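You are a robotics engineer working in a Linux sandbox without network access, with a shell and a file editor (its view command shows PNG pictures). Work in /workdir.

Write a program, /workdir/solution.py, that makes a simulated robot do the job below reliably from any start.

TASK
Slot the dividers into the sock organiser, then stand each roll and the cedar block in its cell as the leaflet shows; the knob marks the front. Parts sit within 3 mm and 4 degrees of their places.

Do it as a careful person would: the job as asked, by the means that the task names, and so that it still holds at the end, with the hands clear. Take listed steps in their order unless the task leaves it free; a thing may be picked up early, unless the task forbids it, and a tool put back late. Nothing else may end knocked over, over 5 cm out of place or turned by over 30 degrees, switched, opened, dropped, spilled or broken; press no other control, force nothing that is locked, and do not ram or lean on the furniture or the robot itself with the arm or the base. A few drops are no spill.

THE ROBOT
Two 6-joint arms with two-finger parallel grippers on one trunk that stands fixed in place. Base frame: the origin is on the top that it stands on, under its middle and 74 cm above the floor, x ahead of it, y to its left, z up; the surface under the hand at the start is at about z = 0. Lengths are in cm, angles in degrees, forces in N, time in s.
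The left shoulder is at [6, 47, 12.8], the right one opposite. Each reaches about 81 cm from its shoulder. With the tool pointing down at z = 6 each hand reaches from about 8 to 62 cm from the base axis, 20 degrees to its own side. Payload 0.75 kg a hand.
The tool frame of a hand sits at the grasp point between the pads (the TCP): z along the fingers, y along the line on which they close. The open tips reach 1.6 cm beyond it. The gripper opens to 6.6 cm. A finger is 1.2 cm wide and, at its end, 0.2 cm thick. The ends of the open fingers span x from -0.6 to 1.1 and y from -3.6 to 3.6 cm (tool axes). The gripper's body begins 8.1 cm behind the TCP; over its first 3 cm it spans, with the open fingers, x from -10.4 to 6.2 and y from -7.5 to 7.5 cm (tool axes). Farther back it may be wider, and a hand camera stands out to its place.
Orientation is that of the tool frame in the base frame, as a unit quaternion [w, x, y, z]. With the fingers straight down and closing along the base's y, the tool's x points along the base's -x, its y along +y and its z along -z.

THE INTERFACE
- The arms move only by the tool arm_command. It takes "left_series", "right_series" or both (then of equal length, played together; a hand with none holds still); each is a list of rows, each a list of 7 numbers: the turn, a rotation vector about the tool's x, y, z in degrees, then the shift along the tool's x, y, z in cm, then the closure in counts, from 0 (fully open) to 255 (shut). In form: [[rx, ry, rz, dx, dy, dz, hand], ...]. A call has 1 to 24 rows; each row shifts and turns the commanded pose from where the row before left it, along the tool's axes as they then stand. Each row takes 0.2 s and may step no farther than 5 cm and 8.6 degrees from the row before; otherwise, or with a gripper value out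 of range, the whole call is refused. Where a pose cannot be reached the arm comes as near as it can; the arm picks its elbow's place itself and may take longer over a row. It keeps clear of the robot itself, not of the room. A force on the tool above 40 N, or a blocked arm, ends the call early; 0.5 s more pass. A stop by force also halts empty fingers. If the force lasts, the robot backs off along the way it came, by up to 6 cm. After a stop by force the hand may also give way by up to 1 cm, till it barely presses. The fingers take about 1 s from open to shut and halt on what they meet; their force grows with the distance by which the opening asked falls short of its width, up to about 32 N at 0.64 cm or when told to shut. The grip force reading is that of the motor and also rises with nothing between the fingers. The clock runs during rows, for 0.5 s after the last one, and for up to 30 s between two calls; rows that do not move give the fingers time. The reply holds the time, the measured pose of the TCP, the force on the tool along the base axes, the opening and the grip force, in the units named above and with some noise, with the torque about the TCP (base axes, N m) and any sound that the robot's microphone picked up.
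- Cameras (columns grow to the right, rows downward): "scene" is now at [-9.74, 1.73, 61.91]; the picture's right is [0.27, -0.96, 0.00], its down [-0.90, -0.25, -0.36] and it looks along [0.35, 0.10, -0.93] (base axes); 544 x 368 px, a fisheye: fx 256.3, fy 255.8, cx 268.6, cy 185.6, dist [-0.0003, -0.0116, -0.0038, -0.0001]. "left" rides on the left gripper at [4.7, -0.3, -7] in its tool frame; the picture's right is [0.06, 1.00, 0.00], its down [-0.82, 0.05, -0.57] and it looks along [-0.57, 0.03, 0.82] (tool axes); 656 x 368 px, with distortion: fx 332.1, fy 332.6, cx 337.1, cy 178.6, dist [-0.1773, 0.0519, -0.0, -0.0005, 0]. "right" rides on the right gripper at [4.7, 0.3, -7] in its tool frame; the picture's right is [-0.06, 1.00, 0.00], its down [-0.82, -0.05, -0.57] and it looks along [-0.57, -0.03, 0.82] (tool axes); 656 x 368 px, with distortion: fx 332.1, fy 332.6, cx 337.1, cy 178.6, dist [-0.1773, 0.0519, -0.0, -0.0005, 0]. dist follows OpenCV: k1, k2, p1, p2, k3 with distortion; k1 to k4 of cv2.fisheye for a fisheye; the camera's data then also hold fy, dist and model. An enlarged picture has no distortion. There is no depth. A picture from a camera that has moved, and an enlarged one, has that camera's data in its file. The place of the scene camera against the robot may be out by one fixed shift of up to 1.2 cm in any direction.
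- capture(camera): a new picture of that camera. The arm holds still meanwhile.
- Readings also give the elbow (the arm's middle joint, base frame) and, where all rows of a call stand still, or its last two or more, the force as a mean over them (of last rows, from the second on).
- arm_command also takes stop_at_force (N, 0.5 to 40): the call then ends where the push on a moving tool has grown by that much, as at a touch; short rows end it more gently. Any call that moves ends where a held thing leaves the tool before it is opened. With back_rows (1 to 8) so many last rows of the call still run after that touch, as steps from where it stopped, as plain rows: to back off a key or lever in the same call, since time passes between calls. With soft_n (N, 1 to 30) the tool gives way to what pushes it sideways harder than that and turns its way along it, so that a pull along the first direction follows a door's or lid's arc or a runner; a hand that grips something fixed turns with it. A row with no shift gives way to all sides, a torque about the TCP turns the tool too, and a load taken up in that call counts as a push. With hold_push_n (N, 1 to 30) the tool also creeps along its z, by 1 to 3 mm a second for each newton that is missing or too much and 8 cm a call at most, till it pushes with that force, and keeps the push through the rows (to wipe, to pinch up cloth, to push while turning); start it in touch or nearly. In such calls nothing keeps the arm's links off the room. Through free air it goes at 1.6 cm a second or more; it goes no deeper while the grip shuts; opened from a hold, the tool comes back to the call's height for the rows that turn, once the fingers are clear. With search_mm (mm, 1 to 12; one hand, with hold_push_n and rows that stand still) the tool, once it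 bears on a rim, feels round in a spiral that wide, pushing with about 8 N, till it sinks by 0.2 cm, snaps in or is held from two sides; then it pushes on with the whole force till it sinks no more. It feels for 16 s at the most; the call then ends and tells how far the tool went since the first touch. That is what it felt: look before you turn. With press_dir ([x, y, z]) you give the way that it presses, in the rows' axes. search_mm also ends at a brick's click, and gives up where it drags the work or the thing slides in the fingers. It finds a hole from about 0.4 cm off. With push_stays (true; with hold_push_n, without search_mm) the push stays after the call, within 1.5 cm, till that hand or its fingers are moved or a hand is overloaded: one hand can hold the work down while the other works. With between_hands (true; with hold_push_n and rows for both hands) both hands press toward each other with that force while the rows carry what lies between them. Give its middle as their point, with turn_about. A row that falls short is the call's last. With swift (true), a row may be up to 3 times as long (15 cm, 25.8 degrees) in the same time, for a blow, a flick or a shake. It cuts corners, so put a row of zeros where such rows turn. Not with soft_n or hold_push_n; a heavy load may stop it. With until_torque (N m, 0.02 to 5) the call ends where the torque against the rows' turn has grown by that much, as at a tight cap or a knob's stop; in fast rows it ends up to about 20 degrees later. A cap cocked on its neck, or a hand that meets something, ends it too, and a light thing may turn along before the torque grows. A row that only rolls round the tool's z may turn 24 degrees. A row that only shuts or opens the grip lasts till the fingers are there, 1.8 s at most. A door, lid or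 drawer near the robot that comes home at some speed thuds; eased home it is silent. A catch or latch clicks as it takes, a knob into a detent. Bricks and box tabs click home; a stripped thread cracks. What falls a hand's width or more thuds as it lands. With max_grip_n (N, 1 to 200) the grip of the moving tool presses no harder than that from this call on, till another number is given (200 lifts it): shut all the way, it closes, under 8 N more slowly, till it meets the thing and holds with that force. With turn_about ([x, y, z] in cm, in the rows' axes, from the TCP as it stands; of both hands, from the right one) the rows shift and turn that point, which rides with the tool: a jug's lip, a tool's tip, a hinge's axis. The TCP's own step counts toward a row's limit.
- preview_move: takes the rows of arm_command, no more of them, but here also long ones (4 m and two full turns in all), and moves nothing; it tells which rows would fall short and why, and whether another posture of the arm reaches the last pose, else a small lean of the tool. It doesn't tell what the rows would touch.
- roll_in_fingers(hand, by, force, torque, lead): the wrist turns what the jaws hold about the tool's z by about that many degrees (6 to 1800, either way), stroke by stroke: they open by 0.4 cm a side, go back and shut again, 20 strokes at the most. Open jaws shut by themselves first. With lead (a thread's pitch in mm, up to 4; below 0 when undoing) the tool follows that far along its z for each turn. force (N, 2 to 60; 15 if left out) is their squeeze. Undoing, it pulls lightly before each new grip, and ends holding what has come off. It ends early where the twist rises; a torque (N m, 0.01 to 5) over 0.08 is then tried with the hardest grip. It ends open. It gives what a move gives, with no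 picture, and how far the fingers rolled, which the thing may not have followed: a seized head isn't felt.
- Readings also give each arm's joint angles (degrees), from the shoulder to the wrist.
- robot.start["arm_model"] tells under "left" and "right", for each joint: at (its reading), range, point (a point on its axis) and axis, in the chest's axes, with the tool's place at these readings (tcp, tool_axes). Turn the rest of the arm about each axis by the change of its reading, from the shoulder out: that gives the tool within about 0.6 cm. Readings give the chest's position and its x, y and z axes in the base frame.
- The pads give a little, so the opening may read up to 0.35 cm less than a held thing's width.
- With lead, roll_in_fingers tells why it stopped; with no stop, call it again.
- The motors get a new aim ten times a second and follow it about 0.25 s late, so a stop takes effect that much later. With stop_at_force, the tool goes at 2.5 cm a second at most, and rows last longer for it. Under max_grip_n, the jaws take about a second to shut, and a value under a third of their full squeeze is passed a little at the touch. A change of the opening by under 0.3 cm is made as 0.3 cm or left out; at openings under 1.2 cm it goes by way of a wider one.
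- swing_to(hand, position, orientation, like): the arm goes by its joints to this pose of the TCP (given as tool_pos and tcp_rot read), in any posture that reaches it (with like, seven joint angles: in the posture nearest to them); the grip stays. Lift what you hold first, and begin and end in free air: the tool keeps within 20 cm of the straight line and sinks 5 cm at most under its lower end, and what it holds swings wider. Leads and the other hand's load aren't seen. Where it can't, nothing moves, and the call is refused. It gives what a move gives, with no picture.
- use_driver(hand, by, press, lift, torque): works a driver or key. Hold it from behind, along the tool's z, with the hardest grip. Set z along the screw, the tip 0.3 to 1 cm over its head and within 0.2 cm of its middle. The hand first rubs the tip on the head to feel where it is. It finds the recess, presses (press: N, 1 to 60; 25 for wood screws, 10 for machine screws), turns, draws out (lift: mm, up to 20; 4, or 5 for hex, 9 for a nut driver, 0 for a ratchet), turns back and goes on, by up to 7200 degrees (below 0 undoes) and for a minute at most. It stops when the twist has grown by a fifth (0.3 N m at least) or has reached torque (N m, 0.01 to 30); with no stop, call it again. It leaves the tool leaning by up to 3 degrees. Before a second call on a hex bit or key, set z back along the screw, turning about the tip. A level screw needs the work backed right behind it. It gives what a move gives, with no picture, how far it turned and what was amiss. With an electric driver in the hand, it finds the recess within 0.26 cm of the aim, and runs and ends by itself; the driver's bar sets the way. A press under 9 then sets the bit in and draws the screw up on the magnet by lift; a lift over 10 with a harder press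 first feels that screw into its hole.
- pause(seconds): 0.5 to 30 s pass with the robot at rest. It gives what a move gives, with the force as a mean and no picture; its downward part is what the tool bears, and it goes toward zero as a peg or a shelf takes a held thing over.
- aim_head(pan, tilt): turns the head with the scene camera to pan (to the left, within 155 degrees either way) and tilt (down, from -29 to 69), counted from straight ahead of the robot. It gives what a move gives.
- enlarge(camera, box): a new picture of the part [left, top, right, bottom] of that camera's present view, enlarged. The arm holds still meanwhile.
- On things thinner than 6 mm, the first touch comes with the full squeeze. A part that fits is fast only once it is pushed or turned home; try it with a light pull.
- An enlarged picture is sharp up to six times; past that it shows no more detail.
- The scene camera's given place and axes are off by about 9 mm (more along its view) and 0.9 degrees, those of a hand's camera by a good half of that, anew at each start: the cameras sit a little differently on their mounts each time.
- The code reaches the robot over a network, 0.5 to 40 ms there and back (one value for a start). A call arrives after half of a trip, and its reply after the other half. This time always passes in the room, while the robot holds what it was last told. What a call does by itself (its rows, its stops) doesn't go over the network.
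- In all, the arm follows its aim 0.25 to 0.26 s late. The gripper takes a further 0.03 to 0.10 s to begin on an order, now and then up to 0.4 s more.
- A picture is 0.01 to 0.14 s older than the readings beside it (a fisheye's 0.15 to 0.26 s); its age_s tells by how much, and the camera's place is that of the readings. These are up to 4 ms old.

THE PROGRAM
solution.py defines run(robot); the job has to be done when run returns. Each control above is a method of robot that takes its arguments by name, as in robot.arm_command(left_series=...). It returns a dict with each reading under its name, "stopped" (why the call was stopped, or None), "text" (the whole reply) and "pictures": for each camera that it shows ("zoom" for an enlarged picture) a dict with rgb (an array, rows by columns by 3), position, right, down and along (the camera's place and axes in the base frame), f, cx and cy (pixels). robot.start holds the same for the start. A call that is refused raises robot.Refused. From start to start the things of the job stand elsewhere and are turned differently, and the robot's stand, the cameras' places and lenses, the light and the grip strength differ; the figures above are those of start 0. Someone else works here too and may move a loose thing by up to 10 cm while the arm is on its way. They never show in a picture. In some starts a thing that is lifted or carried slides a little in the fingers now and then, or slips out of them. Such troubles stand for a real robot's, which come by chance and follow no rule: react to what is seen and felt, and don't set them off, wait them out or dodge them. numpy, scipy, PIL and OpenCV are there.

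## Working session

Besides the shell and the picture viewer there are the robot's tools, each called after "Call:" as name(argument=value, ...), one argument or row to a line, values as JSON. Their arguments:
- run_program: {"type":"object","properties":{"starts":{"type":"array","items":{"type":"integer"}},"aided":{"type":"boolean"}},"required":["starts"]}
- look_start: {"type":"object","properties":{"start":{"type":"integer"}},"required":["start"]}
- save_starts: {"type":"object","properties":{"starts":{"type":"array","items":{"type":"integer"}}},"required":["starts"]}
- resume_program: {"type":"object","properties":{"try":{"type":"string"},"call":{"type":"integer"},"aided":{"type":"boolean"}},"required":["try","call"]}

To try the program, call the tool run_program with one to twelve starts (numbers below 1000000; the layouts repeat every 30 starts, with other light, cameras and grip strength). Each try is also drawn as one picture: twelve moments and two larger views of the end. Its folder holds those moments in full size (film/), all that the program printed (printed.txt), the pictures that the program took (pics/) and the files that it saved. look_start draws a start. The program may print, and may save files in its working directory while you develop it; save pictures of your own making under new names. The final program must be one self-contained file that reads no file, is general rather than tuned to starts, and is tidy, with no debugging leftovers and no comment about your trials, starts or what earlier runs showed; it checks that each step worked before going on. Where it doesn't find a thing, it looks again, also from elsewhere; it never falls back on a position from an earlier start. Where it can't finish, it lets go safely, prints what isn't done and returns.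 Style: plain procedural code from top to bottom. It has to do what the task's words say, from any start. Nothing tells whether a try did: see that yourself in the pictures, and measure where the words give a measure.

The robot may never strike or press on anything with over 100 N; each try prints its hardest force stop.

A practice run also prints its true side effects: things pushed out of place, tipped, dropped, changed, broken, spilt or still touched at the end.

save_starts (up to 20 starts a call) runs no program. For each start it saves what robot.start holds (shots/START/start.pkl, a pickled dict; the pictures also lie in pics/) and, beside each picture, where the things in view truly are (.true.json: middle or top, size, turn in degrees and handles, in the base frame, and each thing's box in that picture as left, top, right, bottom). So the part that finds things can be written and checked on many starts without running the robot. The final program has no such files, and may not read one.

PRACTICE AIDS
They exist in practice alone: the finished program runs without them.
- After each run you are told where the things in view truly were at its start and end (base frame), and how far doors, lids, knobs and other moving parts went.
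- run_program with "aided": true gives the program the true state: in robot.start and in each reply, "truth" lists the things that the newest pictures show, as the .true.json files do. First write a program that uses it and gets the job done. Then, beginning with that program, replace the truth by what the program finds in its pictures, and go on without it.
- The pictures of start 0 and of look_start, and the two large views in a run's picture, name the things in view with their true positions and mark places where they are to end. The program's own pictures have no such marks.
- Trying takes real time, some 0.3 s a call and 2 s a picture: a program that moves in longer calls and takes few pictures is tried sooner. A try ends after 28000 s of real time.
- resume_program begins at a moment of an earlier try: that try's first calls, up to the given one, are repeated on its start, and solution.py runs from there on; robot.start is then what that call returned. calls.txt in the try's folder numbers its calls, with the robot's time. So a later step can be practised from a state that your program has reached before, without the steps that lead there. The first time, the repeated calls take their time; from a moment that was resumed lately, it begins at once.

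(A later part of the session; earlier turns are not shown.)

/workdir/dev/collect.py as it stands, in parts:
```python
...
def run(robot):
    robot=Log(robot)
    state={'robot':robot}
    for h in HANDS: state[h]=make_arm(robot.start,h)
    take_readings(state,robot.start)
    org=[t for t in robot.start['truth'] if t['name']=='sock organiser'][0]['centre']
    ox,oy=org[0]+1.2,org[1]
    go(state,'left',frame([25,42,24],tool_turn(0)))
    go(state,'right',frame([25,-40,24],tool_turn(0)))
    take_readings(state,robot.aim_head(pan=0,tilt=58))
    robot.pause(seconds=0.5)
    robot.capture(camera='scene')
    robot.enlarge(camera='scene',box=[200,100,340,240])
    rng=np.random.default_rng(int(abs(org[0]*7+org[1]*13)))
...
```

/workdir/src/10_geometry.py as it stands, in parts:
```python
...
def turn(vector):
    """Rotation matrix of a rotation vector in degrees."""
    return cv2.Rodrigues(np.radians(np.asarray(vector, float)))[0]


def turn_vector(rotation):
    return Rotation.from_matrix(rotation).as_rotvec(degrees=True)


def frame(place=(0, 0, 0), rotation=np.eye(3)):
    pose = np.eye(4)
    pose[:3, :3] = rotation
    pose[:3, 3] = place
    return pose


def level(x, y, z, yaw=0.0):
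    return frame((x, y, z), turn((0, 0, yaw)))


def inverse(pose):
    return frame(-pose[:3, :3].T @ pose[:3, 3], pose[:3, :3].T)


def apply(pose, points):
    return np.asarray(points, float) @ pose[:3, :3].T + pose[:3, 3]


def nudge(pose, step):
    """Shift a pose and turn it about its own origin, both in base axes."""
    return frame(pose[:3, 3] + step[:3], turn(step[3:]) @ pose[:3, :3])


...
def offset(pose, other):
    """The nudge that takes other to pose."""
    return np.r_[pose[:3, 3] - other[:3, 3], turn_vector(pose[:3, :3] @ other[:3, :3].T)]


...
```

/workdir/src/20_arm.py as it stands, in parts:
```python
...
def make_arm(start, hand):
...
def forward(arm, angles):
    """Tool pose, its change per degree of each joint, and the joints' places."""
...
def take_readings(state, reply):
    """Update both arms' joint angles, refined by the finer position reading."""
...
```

View /workdir/view/a.png

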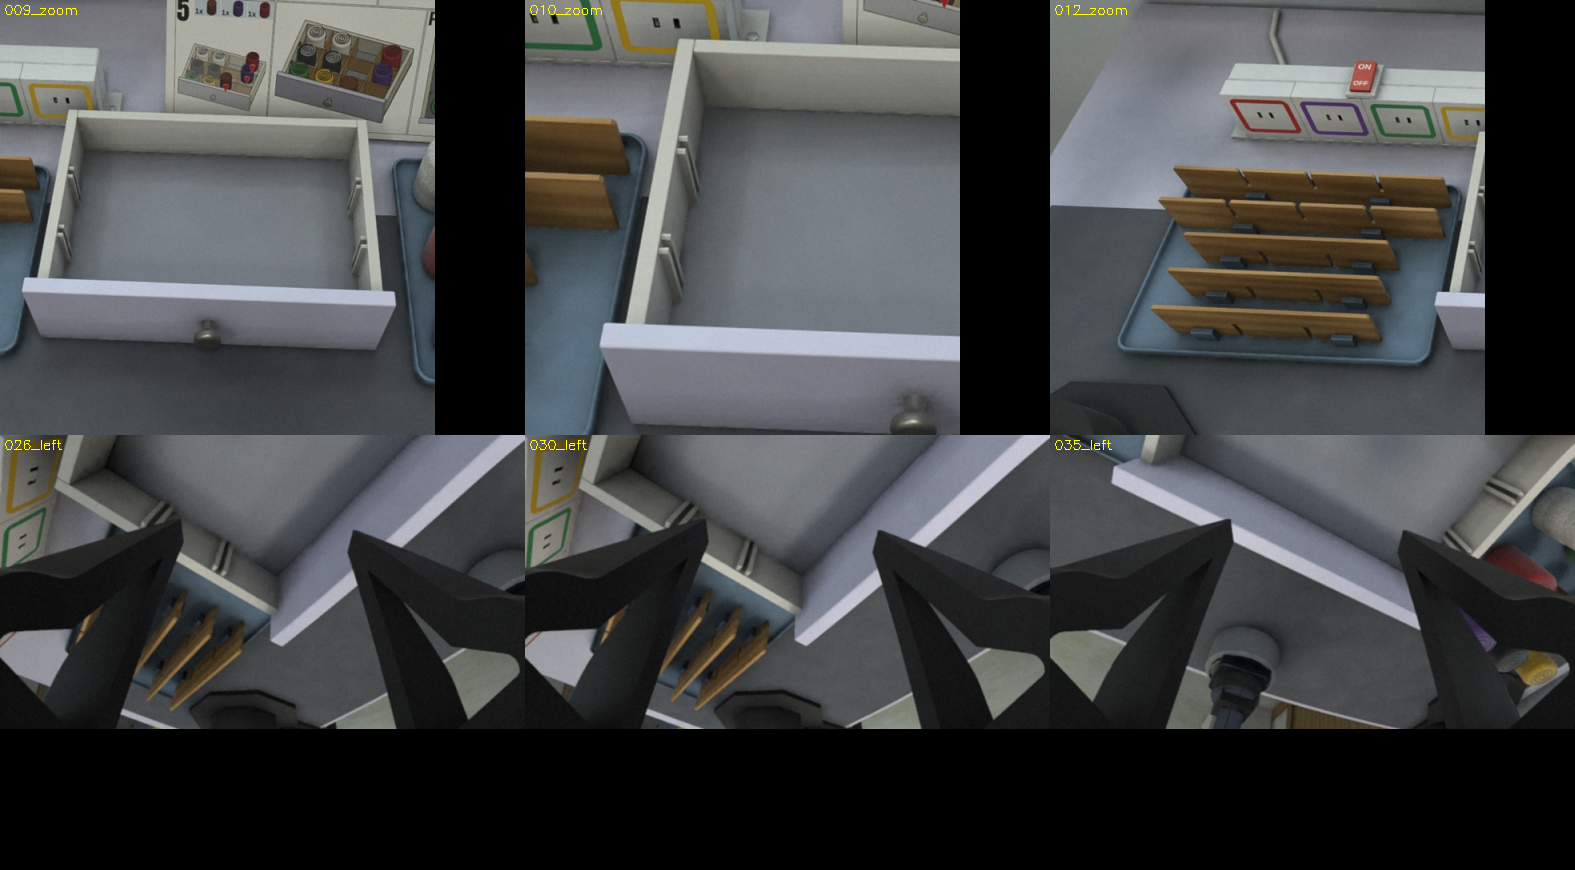

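```bash
cd /workdir && cat > dev/fing0.py <<'E'
import pickle,cv2,numpy as np
L=pickle.load(open('runs/008_start0/log.pkl','rb'))
by={}
for n,k,r in L:
    if 'left_gripper_width' in r: last=r
    if n=='capture' and k['camera']=='left':
        by.setdefault(round(last['left_gripper_width'],1),[]).append(r['pictures']['left']['rgb']); c=r
print({k:len(v) for k,v in by.items()})
print(c.keys(),c['text'][:600],{k:v for k,v in c['pictures']['left'].items() if k!='rgb'}); print(last.keys()); print(last['text'])
ims=[]
for w in sorted(by)[::-1][:4]:
    m=np.median(np.array(by[w]),0) if len(by[w])<3 else np.max(np.array(by[w]),0)
    m=(255*(m/255)**.5).astype(np.uint8)
    ims.append(m[:,:,::-1])
cv2.imwrite('view/a.png',np.vstack([np.hstack(ims[:2]),np.hstack(ims[2:4])]))
E
python dev/fing0.py
```

```text
{6.6: 19, 3.3: 1, 0.3: 1, 4.9: 1}
dict_keys(['stopped', 'text', 'taken', 'truth', 'pictures']) taken {'position': array([33.02, 13.45, 26.94]), 'right': array([0.8982, 0.4396, 0.0024]), 'down': array([ 0.3725, -0.7641,  0.5268]), 'along': array([ 0.2334, -0.4723, -0.85  ]), 'f': 332.1, 'cx': 337.1, 'cy': 178.6, 'fy': 332.6, 'dist': array([-0.1773,  0.0519, -0.    , -0.0005,  0.    ]), 'model': 'radial', 'age_s': 0.039}
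dict_keys(['stopped', 'text', 'time_s', 'left_tool_pos', 'left_tcp_rot', 'left_ft_force', 'left_moment', 'left_gripper_width', 'left_gripper_force', 'left_joint angles', 'left_elbow', 'right_tool_pos', 'right_tcp_rot', 'right_ft_force', 'right_moment', 'right_gripper_width', 'right_gripper_force', 'right_joint angles', 'right_elbow', "right joints allow a turn about the tool's z of", 'chest position', 'chest axes', 'head pan, tilt', 'truth', 'pictures'])
time_s: 188.2
left_tool_pos: [24.73, 41.94, 23.86]
left_tcp_rot: [0.009, -0.005, 1.0, -0.015]
left_ft_force: [0.4, 0.0, 0.2]
left_moment: [-0.02, 0.02, 0.04]
left_gripper_width: 6.6
left_gripper_force: 0.1
left_joint angles: [13.7, -32.2, 0.0, 117.5, 1.4, 93.4, 14.4]
left_elbow: [-4.6, 49.6, 41.39]
right_tool_pos: [25.23, -42.07, 24.44]
right_tcp_rot: [0.013, 0.003, 1.0, 0.003]
right_ft_force: [7.1, 2.1, 3.6]
right_moment: [0.17, -0.27, -0.03]
right_gripper_width: 6.6
right_gripper_force: 0.0
right_joint angles: [14.5, -31.4, 0.0, 115.9, -0.1, 94.0, 14.7]
right_elbow: [-4.2, -49.59, 41.51]
right joints allow a turn about the tool's z of: [160.0, -190.0]
chest position: [-0.01, -0.01, 12.81]
chest axes: [[1.0, 0.0, 0.0], [0.0, 1.0, 0.0], [0.0, 0.0, 1.0]]
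head pan, tilt: [0.0, 57.9]
```

View /workdir/view/a.png

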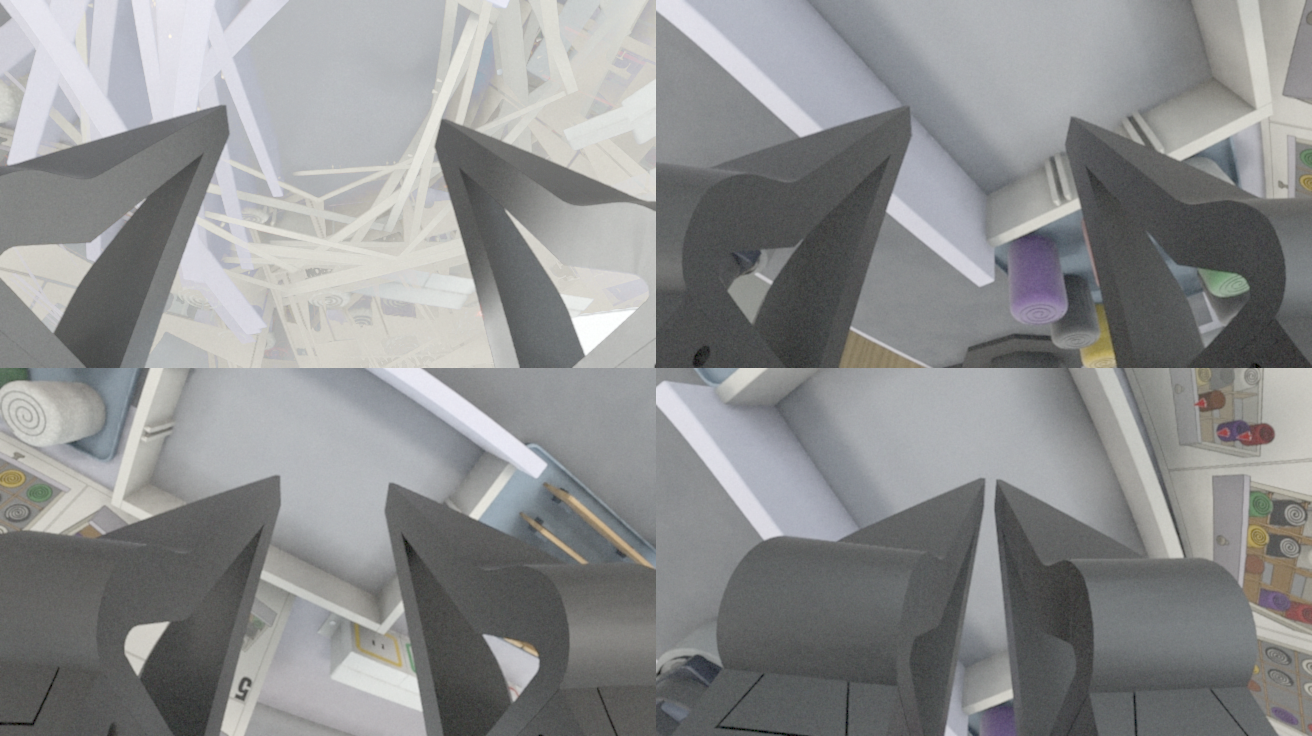

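```bash
cd /workdir && cat > src/30_shapes.py <<'E'
# ---------------------------------------------------------------- shapes

def solid(corners):
    """Face planes of the convex hull of some points."""
    return np.unique(ConvexHull(corners).equations.round(6), axis=0)


def box_corners(low, high):
    return np.array([[x, y, z] for x in (low[0], high[0]) for y in (low[1], high[1]) for z in (low[2], high[2])])


def within(solids, points):
    return np.any([(points @ planes[:, :3].T + planes[:, 3]).max(axis=1) < 0 for planes in solids], axis=0)


def edge_rows(start, end, face, other_face, tint):
    """Points along an edge, each with its direction, its two faces' normals and its tint."""
    start, end = np.array(start, float), np.array(end, float)
    length = np.linalg.norm(end - start)
    count = max(1, round(length / 0.5))
    return [[start + (end - start) * (i + 0.5) / count, (end - start) / length, face, other_face, tint]
            for i in range(count)]


def block_shape(boxes):
    """The solids and outer edges of a thing made of (low, high, tint) boxes."""
    solids = [solid(box_corners(low, high)) for low, high, _ in boxes]
    rows = []
    for low, high, tint in boxes:
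        middle, half = np.add(low, high) / 2, np.subtract(high, low) / 2
        for axis in range(3):
            along, one, two = np.roll(np.eye(3), -axis, axis=0)
            for face, other in ((one, two), (one, -two), (-one, two), (-one, -two)):
                centre = middle + (face + other) * half
                rows += edge_rows(centre - along * half, centre + along * half, face, other, tint)
    rows = np.array(rows)
    points, one, two = rows[:, 0], 0.05 * rows[:, 2], 0.05 * rows[:, 3]
    flush = within(solids, points + one - two) ^ within(solids, points - one + two)
    corner = within(solids, points + one + two)
    return {'solids': solids, 'edges': rows[flush == corner], 'corners': np.vstack([box_corners(*b[:2]) for b in boxes])}


def organiser_shape():
    """Origin under the middle of the inside; x runs from the knob to the back."""
    deep, wide = INSIDE
    boxes = [((-deep, -wide - WALL, 0), (deep + WALL, wide + WALL, FLOOR), (0, 0, 0)),
             ((deep, -wide, FLOOR), (deep + WALL, wide, RIM), CREAM),
             ((-deep - PANEL[0], -PANEL[1], 0), (-deep, PANEL[1], PANEL[2]), LILAC),
             ((-deep - 4, -1.3, 3), (-deep - PANEL[0], 1.3, 5.8), (0, 0, 0))]
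    for side in (-wide - WALL, wide):
        boxes.append(((-deep, side, FLOOR), (deep + WALL, side + WALL, RIM), CREAM))
    for side in (-wide, wide - 0.5):
        for x in LONG_SLOTS:
            for rib in (x - 0.68, x + 0.23):
                boxes.append(((rib, side, FLOOR), (rib + 0.45, side + 0.5, RIM - 0.2), BRIGHT))
    shape = block_shape(boxes)
    edges = shape['edges']
    rib_tops = (np.abs(edges[:, 0, 2] - RIM + 0.2) < 0.01) & (np.abs(edges[:, 1, 2]) < 0.5)
    shape['edges'] = edges[edges[:, 4].any(axis=1) & ~rib_tops]
    return shape


def divider_shape(length, notches, side):
    """Origin in the middle; x runs along it, and the notches open toward z on that side."""
    thick, high = BOARD / 2, BOARD_HEIGHT / 2
    cuts = np.r_[-length / 2, np.add.outer(notches, (-0.24, 0.24)).ravel(), length / 2].reshape(-1, 2)
    boxes = [((-length / 2, -thick, min(0, -side * high)), (length / 2, thick, max(0, -side * high)), WOOD)]
    boxes += [((a, -thick, min(0, side * high)), (b, thick, max(0, side * high)), WOOD) for a, b in cuts]
    return block_shape(boxes)


def roll_shape(radius, height, tint):
    """Origin in the middle, z along the axis."""
    around = np.radians(np.arange(0, 360, 22.5))
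    corners = np.array([[radius * np.cos(a), radius * np.sin(a), z] for a in around for z in (-height / 2, height / 2)])
    return {'solids': [solid(corners * 0.96)], 'corners': corners, 'radius': radius, 'height': height, 'tint': tint}


def hand_shape(width):
    """The fingers' outlines as their own camera sees them, and the bulk of the gripper."""
    solids, rows = [solid(box_corners((-10.4, -7.5, -20), (1.5, 7.5, -8.1)))], []
    for side in (1, -1):
        corners = (FINGER + (0, width / 2, 0)) * (1, side, 1)
        for a, b, face in ((0, 1, (0, -side, 0)), (1, 2, (0, -side, 0)), (3, 4, (0.5, 0.5 * side, -0.7))):
            inward = corners[5] - (corners[a] + corners[b]) / 2
            rows += edge_rows(corners[a], corners[b], face, -inward / np.linalg.norm(inward), DARK)
        solids += [solid(corners), solid((KNUCKLE + (0, width / 2, 0)) * (1, side, 1))]
    return {'solids': solids, 'edges': np.array(rows)}


def unit(vectors):
    return vectors / np.maximum(np.linalg.norm(vectors, axis=-1, keepdims=True), 1e-9)


def roll_outline(shape, eye):
    """The silhouette of a cylinder with rounded rims."""
    radius, half = shape['radius'] - ROUNDING, shape['height'] / 2 - ROUNDING
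    bearing = np.arctan2(eye[1], eye[0])
    graze = np.arccos(min(1, shape['radius'] / max(np.hypot(*eye[:2]), 1e-6)))
    rim = np.radians(np.arange(0, 360, 12.0))
    around = np.r_[rim, rim, np.repeat((bearing - graze, bearing + graze), 12)]
    heights = np.r_[np.repeat((half, -half), len(rim)), np.tile(np.linspace(-half, half, 12), 2)]
    outward = np.c_[np.cos(around), np.sin(around), 0 * around]
    points = outward * radius + np.outer(heights, (0, 0, 1))
    on_rim = np.arange(len(around)) < 2 * len(rim)
    along = np.where(on_rim[:, None], np.cross((0, 0, 1), outward), (0, 0, 1))
    normals = unit(np.cross(along, eye - points))
    normals *= np.sign((normals * outward).sum(axis=1))[:, None]
    keep = np.where(on_rim, normals[:, 2] * heights >= 0, graze > 0)
    rows = np.stack([points + ROUNDING * normals, along, -normals, np.tile(shape['tint'], (len(points), 1))], axis=1)
    return rows[keep]


def outline(thing, eye):
    """Edge points that face the eye: place, direction, the way into the face, and tint."""
    pose, shape = thing['pose'], thing['shape']
    eye = apply(inverse(pose), eye)
    if 'radius' in shape:
        rows = roll_outline(shape, eye)
    else:
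        points, along, one, two, tint = shape['edges'].transpose(1, 0, 2)
        sight = unit(eye - points)
        facing = np.array([(sight * one).sum(axis=1), (sight * two).sum(axis=1)])
        upward = np.array([one @ pose[2, :3], two @ pose[2, :3]])
        crease = facing.min(axis=0) > 0.03
        first = np.where(crease, upward[0] > upward[1], facing[0] > facing[1])
        keep = np.where(crease, upward.max(axis=0) > 0.8, facing.max(axis=0) > 0.03)
        rows = np.stack([points, along, -np.where(first[:, None], two, one),
                         np.where(crease[:, None], BRIGHT, tint)], axis=1)[keep]
    rows[:, :3] = rows[:, :3] @ pose[:3, :3].T
    rows[:, 0] += pose[:3, 3]
    return rows


def hidden(eye, points, things, margin=-0.03):
    """Which points lie behind one of the things, grown by the margin."""
    covered = np.zeros(len(points), bool)
    for thing in things:
        local = inverse(thing['pose'])
        start, rays = apply(local, eye), (points - eye) @ local[:3, :3].T
        for planes in thing['shape']['solids']:
            closing = rays @ planes[:, :3].T + 1e-12
            meet = (margin - planes[:, 3] - planes[:, :3] @ start) / closing
            enter = np.where(closing < 0, meet, 0).max(axis=1, initial=0)
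            covered |= enter < np.where(closing > 0, meet, 1).min(axis=1, initial=1)
    return covered


E
cat > src/40_fit.py <<'E'
# ---------------------------------------------------------------- fitting shapes to pictures

def camera_pose(picture):
    axes = np.array([picture['right'], picture['down'], picture['along']]).T
    return frame(picture['position'], turn(turn_vector(axes)))


def project(picture, camera, points):
    """Pixels of world points; those far outside the field of view land off the picture."""
    local = (np.asarray(points, float) - camera[:3, 3]) @ camera[:3, :3]
    flat = local[..., :2] / np.maximum(local[..., 2:], 0.01)
    square = (flat ** 2).sum(axis=-1, keepdims=True) + 1e-12
    if picture.get('model') == 'fisheye':
        angle = np.arctan(np.sqrt(square))
        flat = flat * angle * np.polyval([*picture['dist'][::-1], 1], angle ** 2) / np.sqrt(square)
    elif 'dist' in picture:
        k1, k2, p1, p2, k3 = picture['dist']
        square = np.minimum(square, 3)
        flat = flat * (np.polyval([k3, k2, k1, 1], square) + 2 * flat @ [[p2], [p1]]) + square * (p2, p1)
    return flat * (picture['f'], picture.get('fy', picture['f'])) + (picture['cx'], picture['cy'])


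def in_picture(picture, spots, border=3):
    return ((spots > border) & (spots < np.array(picture['rgb'].shape[1::-1]) - 1 - border)).all(axis=-1)


def colours_at(picture, spots):
    if 'smooth' not in picture:
        picture['smooth'] = cv2.GaussianBlur(picture['rgb'].astype(np.float32), (0, 0), 0.7)
    spots = np.asarray(spots, np.float32)
    rows = spots.reshape(-1, spots.shape[-2], 2)
    found = cv2.remap(picture['smooth'], rows, None, cv2.INTER_CUBIC, borderMode=cv2.BORDER_REPLICATE)
    return found.reshape(*spots.shape[:-1], 3)


def edge_peaks(picture, spots, normals, tints, reach):
    """Offsets and strengths of the best few steps toward the tint along each normal."""
    step = 0.5 if reach < 12 else 1.0
    offsets = np.arange(-reach - 2, reach + 2.01, step)
    line = spots[:, None] + offsets[:, None] * normals[:, None]
    aside = (normals[:, ::-1] * (1, -1))[:, None]
    colours = sum(colours_at(picture, line + k * aside) for k in (-3, -1.5, 0, 1.5, 3)) / 5
    values, gap = (colours * tints[:, None]).sum(axis=2), round(1 / step)
    slope = values[:, 2 * gap:] - values[:, :-2 * gap]
    before, here, after = slope[:, :-2], slope[:, 1:-1], slope[:, 2:]
    contrast = here / (colours.mean(axis=2)[:, gap + 1:-gap - 1] + 30)
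    strength = np.where((here >= before) & (here > after), np.tanh(np.maximum(contrast - 0.02, 0) / 0.08), 0)
    places = offsets[gap + 1:-gap - 1] + 0.5 * step * (before - after) / np.minimum(before - 2 * here + after, -1e-6)
    best = np.argsort(-strength, axis=1)[:, :2 + int(reach / 8)]
    return np.take_along_axis(places, best, 1), np.take_along_axis(strength, best, 1)


def rides_on(body, carrier):
    return body is carrier or (body.get('carrier') is not None and rides_on(body['carrier'], carrier))


def visible_edges(view, thing, scenery):
    camera = view['camera']['pose']
    rows = outline(thing, camera[:3, 3])
    rows = rows[in_picture(view, project(view, camera, rows[:, 0]))]
    others = [other for other in scenery if other is not thing]
    hands = [other for other in others if 'angles' in other and not rides_on(thing, other)]
    covered = hidden(camera[:3, 3], rows[:, 0] + 0.08 * rows[:, 2], others)
    if thing.get('kind') in ('organiser', 'long', 'short'):
        covered |= hidden(camera[:3, 3], rows[:, 0] + 0.08 * rows[:, 2], [thing])
    return rows[~(covered | hidden(camera[:3, 3], rows[:, 0], hands, 0.15))]


def measure_edges(view, thing, scenery, free, doubt):
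    """For a thing's visible edge points: their motion per free parameter, and the edges found near them."""
    camera = view['camera']['pose']
    points, along, inward, tints = visible_edges(view, thing, scenery).transpose(1, 0, 2)
    if len(points) == 0:
        return None
    spots = project(view, camera, points)
    motion = (project(view, camera, points[:, None] + 0.01 * np.eye(3)) - spots[:, None]) / 0.01
    normals = unit(np.einsum('ni,nij->nj', along, motion))[:, ::-1] * (1, -1)
    normals *= np.sign(np.einsum('ni,nij,nj->n', inward, motion, normals))[:, None]
    pull = np.einsum('nij,nj->ni', motion, normals)
    rates = []
    for body, spread in free:
        sign = int(rides_on(thing, body)) - int(rides_on(view['camera'], body))
        rates.append(sign * np.c_[pull, np.radians(np.cross(points - body['pose'][:3, 3], pull))] @ spread)
    rates = np.hstack(rates)
    noise = np.hypot(0.6, 0.015 * np.linalg.norm(pull, axis=1))
    reach = np.clip(np.max(3 * doubt * np.linalg.norm(rates, axis=1) + 4 * noise), 4, 100)
    places, strength = edge_peaks(view, spots, normals, tints, np.ceil(reach))
    padding = ((0, 0), (0, 14 - places.shape[1]))
    return rates / noise[:, None], np.pad(places / noise[:, None], padding), np.pad(strength, padding)


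def match_edges(rates, places, strength, cloud, origin, scales):
    """Let a cloud of guesses slide onto the nearest edges; gives them with their scores."""
    used = strength.any(axis=0)
    places, strength = places[:, used].astype(np.float32), strength[:, used].astype(np.float32)
    squares = (rates[:, :, None] * rates[:, None]).reshape(len(rates), -1)
    for scale in scales:
        miss = (places - (cloud @ rates.T).astype(np.float32)[..., None]) / np.float32(scale)
        pull = strength / (1 + miss * miss) ** 2
        weight = pull.sum(axis=2) * 0.3 / scale ** 2
        stiffness = (weight @ squares).reshape(-1, rates.shape[1], rates.shape[1]) + np.eye(rates.shape[1])
        force = ((pull * miss).sum(axis=2) * 0.3 / scale) @ rates - cloud - origin
        cloud = cloud + np.linalg.solve(stiffness, force[..., None])[..., 0]
    agreement = (strength / (1 + miss * miss)).max(axis=2, initial=0)
    return cloud, agreement, stiffness


def shift_bodies(bodies, free, change):
    for body, spread in free:
        motion = nudge(body['pose'], spread @ change[:spread.shape[1]]) @ inverse(body['pose'])
        change = change[spread.shape[1]:]
        for other in bodies:
            if rides_on(other, body):
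                other['pose'] = motion @ other['pose']


def fit(views, things, scenery, free, guesses=120):
    """Move the free bodies, each within its spread, till the things' edges lie on those in the views.

    Each thing gets 'seen', its count of edge points in view, and 'support', the share of them that were found.
    """
    bodies = list({id(b): b for b in [*scenery, *things, *(v['camera'] for v in views), *(b for b, _ in free)]}.values())
    count = sum(spread.shape[1] for _, spread in free)
    total, random = np.zeros(count), np.random.default_rng(0)
    for thing in things:
        thing['seen'], thing['support'] = 0, 0.0
    for doubt, tries in ((1, guesses), (0.25, guesses // 3), (0, 1), (0, 1)):
        parts = [(thing, measure_edges(view, thing, scenery, free, doubt)) for view in views for thing in things]
        parts = [(thing, part) for thing, part in parts if part is not None]
        if not parts:
            return np.eye(count)
        rates, places, strength = (np.vstack([part[i] for _, part in parts]) for i in range(3))
        cloud = np.zeros((1, count))
        if tries > 1:
            some = random.permutation(len(rates))[:350]
            for doubt in (doubt, 0.7 * doubt):
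                stir = random.normal(size=(tries, count)) * doubt * (random.random((tries, count)) < 0.8)
                cloud = cloud[:1] + stir * (np.arange(tries) > 0)[:, None]
                cloud, agreement, _ = match_edges(rates[some], places[some], strength[some], cloud, total, (8, 6, 4, 3, 2, 2))
                cloud = cloud[[np.argmax(agreement.sum(axis=1) - 0.7 * ((cloud + total) ** 2).sum(axis=1))]]
        cloud, agreement, stiffness = match_edges(rates, places, strength, cloud, total, (2.5, 2, 1.5, 1.5, 1.5))
        shift_bodies(bodies, free, cloud[0])
        total += cloud[0]
    owners = np.concatenate([[id(thing)] * len(part[0]) for thing, part in parts])
    for thing in things:
        mine = agreement[0, owners == id(thing)]
        thing['seen'], thing['support'] = len(mine), mine.sum() / max(len(mine), 1)
    return np.linalg.inv(stiffness[0])


def spread_of(shift, angle, axes=np.eye(3)):
    """Standard errors of a pose along and about the given axes."""
    return np.kron(np.eye(2), axes) * np.r_[np.broadcast_to(shift, 3), np.broadcast_to(angle, 3)]


E
cat > src/00_head.py <<'E'
"""Slots the dividers into the sock organiser and stands the rolls in their cells.

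Lengths are in cm, angles in degrees, poses are 4 x 4 matrices.
"""
import cv2
import numpy as np
from scipy.spatial import ConvexHull
from scipy.spatial.transform import Rotation

HANDS = ('left', 'right')
JOINTS = [0, 1, 3, 4, 5, 6]
ARM_LENGTH = 59.8
FRICTION = np.array([0.14, 0.85, 0.45, 0.3, 0.25, 0.25])
SAG = np.array([0, 0, -0.4, 0, 0.1, 0])
FINGER = np.array([[0.6, 0, 1.6], [-0.6, 0, 1.6], [-2.4, 0, -4], [0.6, 0.2, 1.6], [1.6, 2.2, -2], [0, 1.5, -2], [1.5, 0, -4]])
KNUCKLE = np.array([[x, y, z] for x, z in ((1.9, -2.4), (2.2, -4), (1.5, -8), (-2.5, -8), (-2, -3)) for y in (0.3, 3.4)])

INSIDE = (10.0, 14.0)
WALL, FLOOR, RIM = 1.0, 0.78, 5.8
PANEL = (1.37, 15.25, 8.72)
LONG_SLOTS = (-10 / 3, 10 / 3)
SHORT_SLOTS = (-7.0, 0.0, 7.0)
BOARD, BOARD_HEIGHT = 0.4, 5.0
ROUNDING = 0.5

BRIGHT, DARK = (0.4, 0.4, 0.3), (-0.4, -0.4, -0.3)
CREAM, LILAC, WOOD = (1.2, 0.6, -0.9), (0.4, 0, 0.7), (1.0, 0, -0.9)


E
cat > dev/lib.py <<'E'
import glob,pickle,time,sys,os
for _f in sorted(glob.glob('/workdir/src/*.py')): exec(compile(open(_f).read(),_f,'exec'))
np.set_printoptions(precision=2,suppress=True,linewidth=220)
def overlay(view,things,scenery,scale=1.5,crop=None):
    im=cv2.resize(np.ascontiguousarray(view['rgb'][:,:,::-1]),None,fx=scale,fy=scale,interpolation=cv2.INTER_CUBIC)
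    for k,t in enumerate(things):
        r=visible_edges(view,t,scenery)
        for a in project(view,view['camera']['pose'],r[:,0]):
            cv2.circle(im,tuple((((a+.5)*scale-.5)*8).astype(int).tolist()),8,[(0,0,255),(0,255,0),(255,255,0),(255,0,255),(0,255,255)][k%5],-1,cv2.LINE_AA,3)
    return im
def montage(ims,cols,out='/workdir/view/a.png'):
    H=max(i.shape[0] for i in ims);W=max(i.shape[1] for i in ims); rows=(len(ims)+cols-1)//cols
    G=np.zeros((rows*H,cols*W,3),np.uint8)
    for k,i in enumerate(ims): G[k//cols*H:k//cols*H+i.shape[0],k%cols*W:k%cols*W+i.shape[1]]=i
    cv2.imwrite(out,G)
def read_pose(r,h):
    w,x,y,z=r[h+'_tcp_rot']; return frame(r[h+'_tool_pos'],Rotation.from_quat([x,y,z,w]).as_matrix())
E
cat > dev/fing1.py <<'E'
exec(open('dev/lib.py').read())
L=pickle.load(open('runs/008_start0/log.pkl','rb'))
r=L[0][2]; p=r['pictures']['left']; C=inverse(read_pose(r,'left'))@camera_pose(p); print(C)
def ray(uv):
    x=cv2.undistortPoints(np.array([[uv]],float),np.array([[p['f'],0,p['cx']],[0,p['fy'],p['cy']],[0,0,1]]),np.array(p['dist']))[0,0]
    return C[:3,:3]@[*x,1]
def tri(obs):
    A=[];b=[]
    for uv,dy in obs:
        d=unit(ray(uv)); M=np.eye(3)-np.outer(d,d); A.append(M); b.append(M@(C[:3,3]-[0,dy,0]))
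    return np.linalg.lstsq(np.vstack(A),np.concatenate(b),rcond=None)[0]
print('A',tri([((226,105),-3.3),((441,118),3.3)]),'B',tri([((229,132),-3.3),((436,146),3.3)]))
for uv,s in(((147,367),-1),((515,367),1)):
    d=ray(uv); print('C',C[:3,3]+d*(s*3.3-C[1,3])/d[1])
print('notch',tri([((90,176),-3.3),((137,181),-2.45),((188,185),-1.65)]),tri([((572,205),3.3),((524,204),2.45),((475,200),1.65)]))
print('hole',tri([((150,196),-3.3),((181,198),-2.45)]),tri([((505,208),3.3),((462,199),2.45)]))
E
python dev/fing1.py
```

```text
[[ 0.06 -0.82 -0.57  4.8 ]
 [ 1.    0.05  0.04 -0.3 ]
 [-0.   -0.57  0.82 -6.98]
 [ 0.    0.    0.    1.  ]]
A [ 0.78 -0.12  2.31] B [-0.12 -0.1   2.22]
C [-1.11 -3.3  -4.61]
C [-0.91  3.3  -4.52]
notch [ 1.9  -0.68 -3.14] [ 2.02  0.19 -3.41]
hole [-0.45 -1.47 -0.66] [ 1.4  -0.4  -2.67]
```

```bash
cd /workdir && python - <<'E'
import re
s=open('src/30_shapes.py').read()
a=s.index('def edge_rows'); b=s.index('def block_shape')
s=s[:a]+'''def edge_rows(start, end, *traits):
    """Points along an edge, each with the edge's direction and other traits."""
    length = np.linalg.norm(end - start)
    count = max(1, round(length / 0.5))
    return [[start + (end - start) * (i + 0.5) / count, (end - start) / length, *traits] for i in range(count)]


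'''+s[b:]
a=s.index('def hand_shape'); b=s.index('def unit')
s=s[:a]+'''def hand_shape(width):
    """The fingers' outlines as their own camera sees them, and the bulk of the gripper."""
    solids, rows = [solid(box_corners((-10.4, -7.5, -20), (1.5, 7.5, -8.1)))], []
    for side in (1, -1):
        corners = (FINGER + (0, width / 2, 0)) * (1, side, 1)
        for a, b in ((0, 1), (0, 1), (1, 2), (3, 4)):
            rows += edge_rows(corners[a], corners[b], unit(corners.mean(axis=0) - corners[a]), DARK)
        solids += [solid(corners), solid((KNUCKLE + (0, width / 2, 0)) * (1, side, 1))]
    return {'solids': solids, 'outline': np.array(rows)}


'''+s[b:]
s=s.replace('''        rows = roll_outline(shape, eye)
    else:''','''        rows = roll_outline(shape, eye)
    elif 'outline' in shape:
        rows = shape['outline'].copy()
    else:''')
open('src/30_shapes.py','w').write(s)
s=open('src/00_head.py').read()
s=re.sub(r'FINGER = .*','FINGER = np.array([[0.7, 0, 1.6], [-0.3, 0, 1.6], [-1.0, 0, -4], [0.7, 0.2, 1.6], [1.6, 1.6, -2], [-1.0, 3, -4], [2.1, 0, -4]])',s)
open('src/00_head.py','w').write(s)
E
cat > dev/fing2.py <<'E'
exec(open('dev/lib.py').read())
from scipy.optimize import least_squares
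cams=[]
for k in (0,3,11):
    L=pickle.load(open(f'runs/008_start{k}/log.pkl','rb'))
    for h in HANDS:
        vs=[];ws=[]
        for n,kw,r in L:
            if 'left_gripper_width' in r: last=r
            if n=='capture' and kw['camera']==h:
                w=last[h+'_gripper_width']
                if w>1 and (w<6.5 or ws.count(w)<3): vs.append(r['pictures'][h]); ws.append(w); C=inverse(read_pose(last,h))@camera_pose(vs[-1])
        cams.append((C,vs,ws))
for k in range(30):
    r=pickle.load(open(f'shots/{k}/start.pkl','rb'))
    for h in HANDS: cams.append((inverse(read_pose(r,h))@camera_pose(r['pictures'][h]),[r['pictures'][h]],[r[h+'_gripper_width']]))
print(np.std([offset(c[0],cams[i%2][0]) for i,c in enumerate(cams)],0))
def F(g):
    f=FINGER.copy(); f[0,0]+=g[0]; f[3,0]+=g[0]; f[1,0]+=g[1]; f[2,0]+=g[2]; f[4,0]+=g[3]; f[4,1]+=g[4]; f[3,1]+=g[5]; f[[0,1,3],2]+=g[6]; f[:,1]+=g[7]; f[2,1]+=g[8]; return f
for it in range(3):
    obs=[];P=[]
    for ci,(C,vs,ws) in enumerate(cams):
        cam={'pose':C.copy()}
        hand={'pose':np.eye(4),'shape':hand_shape(ws[0])}; vs[0]['camera']=cam
        fit([vs[0]],[hand],[],[(cam,spread_of(.4,.4))])
        P.append(cam['pose'])
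        for v,w in zip(vs,ws):
            v['camera']=cam; hand['shape']=hand_shape(w); rows=hand['shape']['outline']
            uv=project(v,cam['pose'],rows[:,0]); t=unit(project(v,cam['pose'],rows[:,0]+.01*rows[:,1])-uv); n=t[:,::-1]*(1,-1)
            n*=np.sign(((project(v,cam['pose'],rows[:,0]+.01*rows[:,2])-uv)*n).sum(1))[:,None]
            pl,st=edge_peaks(v,uv,n,rows[:,3],[15,6,4][it]); ok=(st[:,0]>.5)&in_picture(v,uv)
            m=len(rows)//2; key=[]
            for side in(1,-1):
                for a,b in((0,1),(0,1),(1,2),(3,4)):
                    c=max(1,round(np.linalg.norm(FINGER[a]-FINGER[b])/.5)); key+=[(side,a,b,(i+.5)/c) for i in range(c)]
            if w<6.5: ok&=~((np.array(key)[:,1]==3)&(np.array(key)[:,3]>.6))
            obs.append((ci,v,w,np.array(key)[ok],(uv+pl[:,:1]*n)[ok],n[ok]))
    def res(x,prior=True):
        f=F(x[:9]); out=[]
        for ci,v,w,key,uv,n in obs:
            p=f[key[:,1].astype(int)]*(1-key[:,3:])+f[key[:,2].astype(int)]*key[:,3:]; p[:,1]=(p[:,1]+w/2)*key[:,0]
            out.append(((project(v,nudge(cams[ci][0],x[9+6*ci:15+6*ci]),p)-uv)*n).sum(1))
        return np.concatenate(out+([x[9:]/np.tile([.25]*3+[.3]*3,len(cams))*.7,x[:9]*.3] if prior else []))
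    x0=np.r_[np.zeros(9),np.concatenate([offset(p,c[0]) for p,c in zip(P,cams)])]
    s=least_squares(res,x0,loss='soft_l1',max_nfev=6)
    FINGER=F(s.x[:9]); e=s.x[9:].reshape(-1,6)
    print(it,np.median(np.abs(res(s.x,False))),FINGER.round(2).tolist(),e.mean(0),e.std(0))
print(e[:6])
ims=[]
for ci in(0,3):
  for v,w in list(zip(*cams[ci][1:]))[2:5]:
    v['camera']={'pose':nudge(cams[ci][0],e[ci])}; hand={'pose':np.eye(4),'shape':hand_shape(w),'angles':1}
    im=overlay(v,[hand],[],.8)
    g=np.stack(np.meshgrid(np.linspace(-1.3,1.3,90),np.linspace(-.7,.7,50)),-1).reshape(-1,2); pts=apply(v['camera']['pose'],np.c_[g,np.ones(len(g))]*20)
    for a in project(v,v['camera']['pose'],pts[hidden(v['camera']['pose'][:3,3],pts,[hand],.15)]): cv2.circle(im,tuple((a*.8).astype(int).tolist()),0,(0,255,0))
    ims.append(im)
montage(ims,3)
E
time python dev/fing2.py
```

```text
[0.08 0.06 0.03 0.07 0.09 0.08]
0 0.941681446180503 [[0.78, 0.01, 1.6], [-0.23, 0.01, 1.6], [-1.81, 0.38, -4.0], [0.78, 0.15, 1.6], [1.58, 1.6, -2.0], [-1.0, 3.01, -4.0], [2.1, 0.01, -4.0]] [ 0.02  0.02 -0.14 -0.   -0.12 -0.02] [0.37 0.31 0.39 0.12 0.05 0.12]
1 0.8456452439401854 [[0.8, -0.01, 1.62], [-0.19, -0.01, 1.62], [-2.23, 0.56, -4.0], [0.8, 0.19, 1.62], [1.54, 1.73, -2.0], [-1.0, 2.99, -4.0], [2.1, -0.01, -4.0]] [-0.02  0.02 -0.03  0.05 -0.03 -0.08] [0.39 0.32 0.42 0.39 0.27 0.38]
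2 0.59045676338117 [[0.78, -0.0, 1.71], [-0.22, -0.0, 1.71], [-2.31, 0.58, -4.0], [0.78, 0.17, 1.71], [1.51, 1.8, -2.0], [-1.0, 3.0, -4.0], [2.1, -0.0, -4.0]] [-0.03  0.03 -0.01 -0.01 -0.01 -0.09] [0.38 0.3  0.39 0.37 0.23 0.34]
[[ 0.11  0.05 -0.56 -0.33 -0.19 -0.68]
 [-0.33 -0.69  0.11  0.59  0.35 -0.46]
 [ 0.16  0.37 -0.18 -0.08  0.15  0.48]
 [-0.72  0.05 -0.03  0.55 -0.16  0.23]
 [ 0.19 -0.02  0.04  0.08  0.41 -0.31]
 [ 0.2   0.43  0.15  0.41 -0.5  -0.23]]
real	0m38.957s
user	0m41.188s
sys	0m1.158s
```

View /workdir/view/a.png

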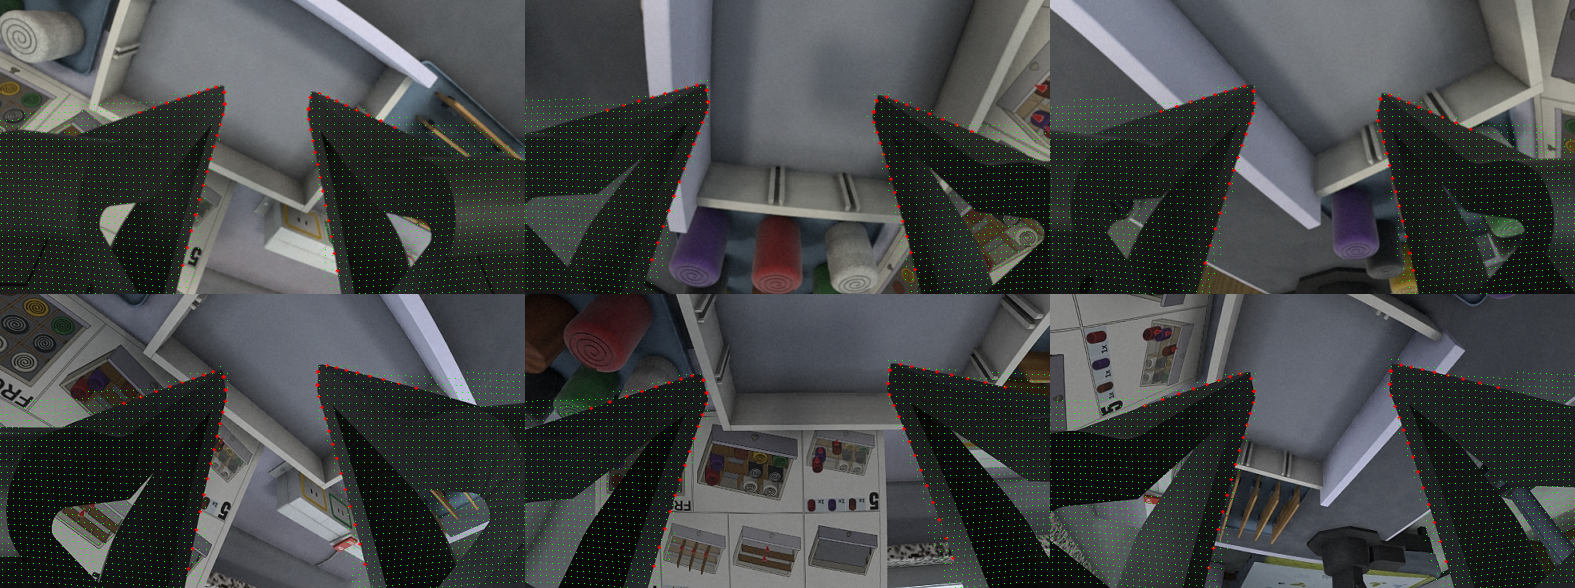

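```bash
cd /workdir && python - <<'E'
import re
s=open('src/00_head.py').read()
s=re.sub(r'FINGER = .*','FINGER = np.array([[0.78, 0, 1.7], [-0.22, 0, 1.7], [-2.3, 0.58, -4], [0.78, 0.17, 1.7], [1.51, 1.8, -2],\n                   [-1, 3, -4], [2.1, 0.3, -4]])',s)
s=re.sub(r'KNUCKLE = .*','KNUCKLE = np.array([[x, y, z] for x, z in ((1.7, -2.8), (2.2, -4), (1.5, -8), (-2.5, -8), (-1, -3)) for y in (0.9, 3.2)])',s)
open('src/00_head.py','w').write(s)
E
cat > dev/org1.py <<'E'
exec(open('dev/lib.py').read())
out=[];ims=[]
for k in (0,3,11):
    L=pickle.load(open(f'runs/008_start{k}/log.pkl','rb'))
    t=[t for t in L[0][2]['truth'] if t['name']=='sock organiser'][0]
    org={'kind':'organiser','shape':organiser_shape(),'pose':level(*t['centre'][:2],0,t['yaw']+90)@level(1.2,0,0)}
    state={h:make_arm(L[0][2],h) for h in HANDS}
    mount={}
    for n,kw,r in L:
        if 'left_gripper_width' in r: last=r; take_readings(state,r)
        if n=='enlarge':
            v=r['pictures']['zoom']; cam={'pose':camera_pose(v)}; v['camera']=cam; t0=time.time()
            fit([v],[org],[org],[(cam,spread_of(.7,.6))]); print('scene',offset(cam['pose'],camera_pose(v)),org['seen'],round(org['support'],2),round(time.time()-t0,2))
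        if n=='capture' and kw['camera'] in HANDS:
            h=kw['camera']; v=r['pictures'][h]; T=forward(state[h],state[h]['angles'])[0]
            hand={'pose':T.copy(),'shape':hand_shape(last[h+'_gripper_width']),'angles':1}
            cam={'pose':camera_pose(v),'carrier':hand}; v['camera']=cam
            if h not in mount:
                fit([v],[hand],[],[(cam,spread_of(.4,.3))]); mount[h]=inverse(T)@cam['pose']; print(h,'mount',offset(cam['pose'],camera_pose(v)),hand['support'])
            cam['pose']=T@mount[h]; t0=time.time()
            cov=fit([v],[org],[org,hand],[(hand,spread_of(.8,2.5))],200)
            sd=np.sqrt(np.diag(cov))*np.diag(spread_of(.8,2.5))
            print(h[0],offset(hand['pose'],T),org['seen'],round(org['support'],2),round(sd[:3].max(),2),round(time.time()-t0,1))
            out.append((k,h,state[h]['angles'].copy(),T,hand['pose'],cov,org['support'],state[h]))
            if k==3 and len(ims)<24: ims.append(overlay(v,[org],[org,hand],.6))
pickle.dump(out,open('dev/org1.pkl','wb')); montage(ims[:22:2],4)
E
python dev/org1.py > view/out.txt; head -50 view/out.txt
```

```text
scene [ 0.7   0.57 -0.14 -0.57 -0.2  -0.84] 731 0.81 0.08
left mount [ 0.17  0.03  0.61 -0.04  0.02  0.22] 0.8977575
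l [-0.02 -0.03  0.05  0.55 -0.76 -2.08] 419 0.82 0.12 0.1
l [ 0.07  0.11 -0.07  0.48 -1.63 -2.28] 392 0.84 0.19 0.1
l [ 0.02 -0.02 -0.03  0.26 -1.08 -2.29] 353 0.77 0.13 0.1
l [-0.06 -0.04  0.05  0.27 -1.15 -2.28] 291 0.76 0.09 0.1
l [-0.03 -0.05  0.03  0.21 -1.12 -2.38] 293 0.76 0.09 0.1
l [-0.03 -0.06  0.04  0.21 -1.23 -2.33] 290 0.76 0.1 0.1
l [-0.03 -0.06  0.03  0.28 -1.19 -2.32] 288 0.77 0.09 0.1
l [-0.02 -0.01  0.03  0.28 -1.11 -2.3 ] 290 0.75 0.09 0.1
l [-0.02 -0.1  -0.02  0.67 -1.25 -2.59] 337 0.75 0.1 0.1
l [-0.05 -0.1   0.16  0.62 -0.77 -2.26] 188 0.81 0.11 0.1
l [ 0.02 -0.02 -0.    0.46 -1.46 -2.64] 343 0.79 0.16 0.1
l [ 0.01  0.04  0.09  0.28 -0.82 -2.26] 309 0.78 0.08 0.1
l [-0.02  0.07  0.08  0.23 -0.89 -2.28] 307 0.78 0.08 0.1
l [-0.02  0.07  0.1   0.28 -0.83 -2.24] 309 0.78 0.08 0.1
l [ 0.01  0.09  0.08  0.21 -0.85 -2.21] 309 0.78 0.08 0.1
l [-0.01  0.09  0.11  0.28 -0.96 -2.22] 311 0.78 0.09 0.1
l [ 0.07 -0.07  0.09  0.85 -1.8  -2.58] 419 0.77 0.09 0.1
l [ 0.07 -0.01  0.05  0.25 -0.94 -2.48] 271 0.76 0.1 0.1
l [ 0.05 -0.01 -0.06  0.41 -1.12 -2.43] 436 0.75 0.1 0.1
l [ 0.01  0.04  0.02  0.56 -1.22 -2.68] 333 0.75 0.1 0.1
l [ 0.07 -0.05  0.01  0.5  -1.26 -2.49] 370 0.8 0.12 0.1
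l [-0.05 -0.13  0.11  0.89 -1.18 -2.38] 365 0.86 0.09 0.1
right mount [ 0.61  0.34 -0.08  0.03 -0.34  0.13] 0.81481963
r [ 0.02 -0.05 -0.35 -2.15 -3.99  4.15] 366 0.8 0.14 0.1
r [-0.07  0.22 -0.23 -1.8  -3.95  4.23] 296 0.74 0.08 0.1
r [-0.04  0.3  -0.13 -2.07 -3.52  3.53] 353 0.8 0.13 0.1
r [ 0.01  0.09 -0.24 -2.38 -3.95  4.8 ] 420 0.81 0.09 0.1
r [ 0.02  0.15 -0.25 -2.49 -3.9   4.9 ] 419 0.8 0.06 0.1
r [ 0.03  0.18 -0.21 -2.43 -3.85  4.8 ] 427 0.8 0.06 0.1
r [ 0.01  0.16 -0.22 -2.44 -3.84  4.9 ] 417 0.8 0.06 0.1
r [ 0.02  0.1  -0.26 -2.43 -3.99  4.9 ] 405 0.8 0.09 0.1
r [ 0.03  0.17 -0.25 -1.82 -3.92  3.96] 327 0.79 0.11 0.1
r [-0.12  0.39 -0.13 -1.31 -2.87  3.02] 395 0.74 0.16 0.1
r [ 0.   -0.11 -0.42 -1.76 -3.84  4.4 ] 302 0.76 0.14 0.1
r [-0.02  0.27 -0.1  -2.39 -3.39  3.71] 389 0.88 0.12 0.1
r [ 0.01  0.27 -0.08 -2.29 -3.34  3.76] 402 0.88 0.11 0.1
r [-0.    0.25 -0.1  -2.44 -3.34  3.72] 403 0.88 0.11 0.1
r [-0.02  0.25 -0.07 -2.38 -3.3   3.82] 408 0.87 0.11 0.1
r [-0.01  0.25 -0.1  -2.48 -3.33  3.79] 390 0.88 0.12 0.1
r [-0.16  0.37 -0.08 -1.24 -2.82  3.24] 396 0.76 0.12 0.1
r [-0.19  0.37 -0.18 -1.37 -2.88  3.09] 369 0.73 0.15 0.1
r [-0.15  0.47  0.09 -1.42 -2.66  3.41] 416 0.74 0.11 0.1
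r [ 0.06  0.42  0.11 -1.86 -3.74  4.09] 488 0.75 0.12 0.1
r [-0.03  0.32 -0.07 -1.84 -2.75  3.86] 330 0.78 0.08 0.1
r [-0.08  0.3  -0.18 -1.54 -3.51  3.62] 298 0.75 0.1 0.1
scene [ 1.77  0.24 -0.63  0.42  0.89 -0.65] 731 0.83 0.07
left mount [ 0.17  0.38  0.06  0.12 -0.14 -0.07] 0.9512248
l [-0.1   0.74 -0.11 -0.88  3.18 -1.27] 380 0.78 0.07 0.1
```

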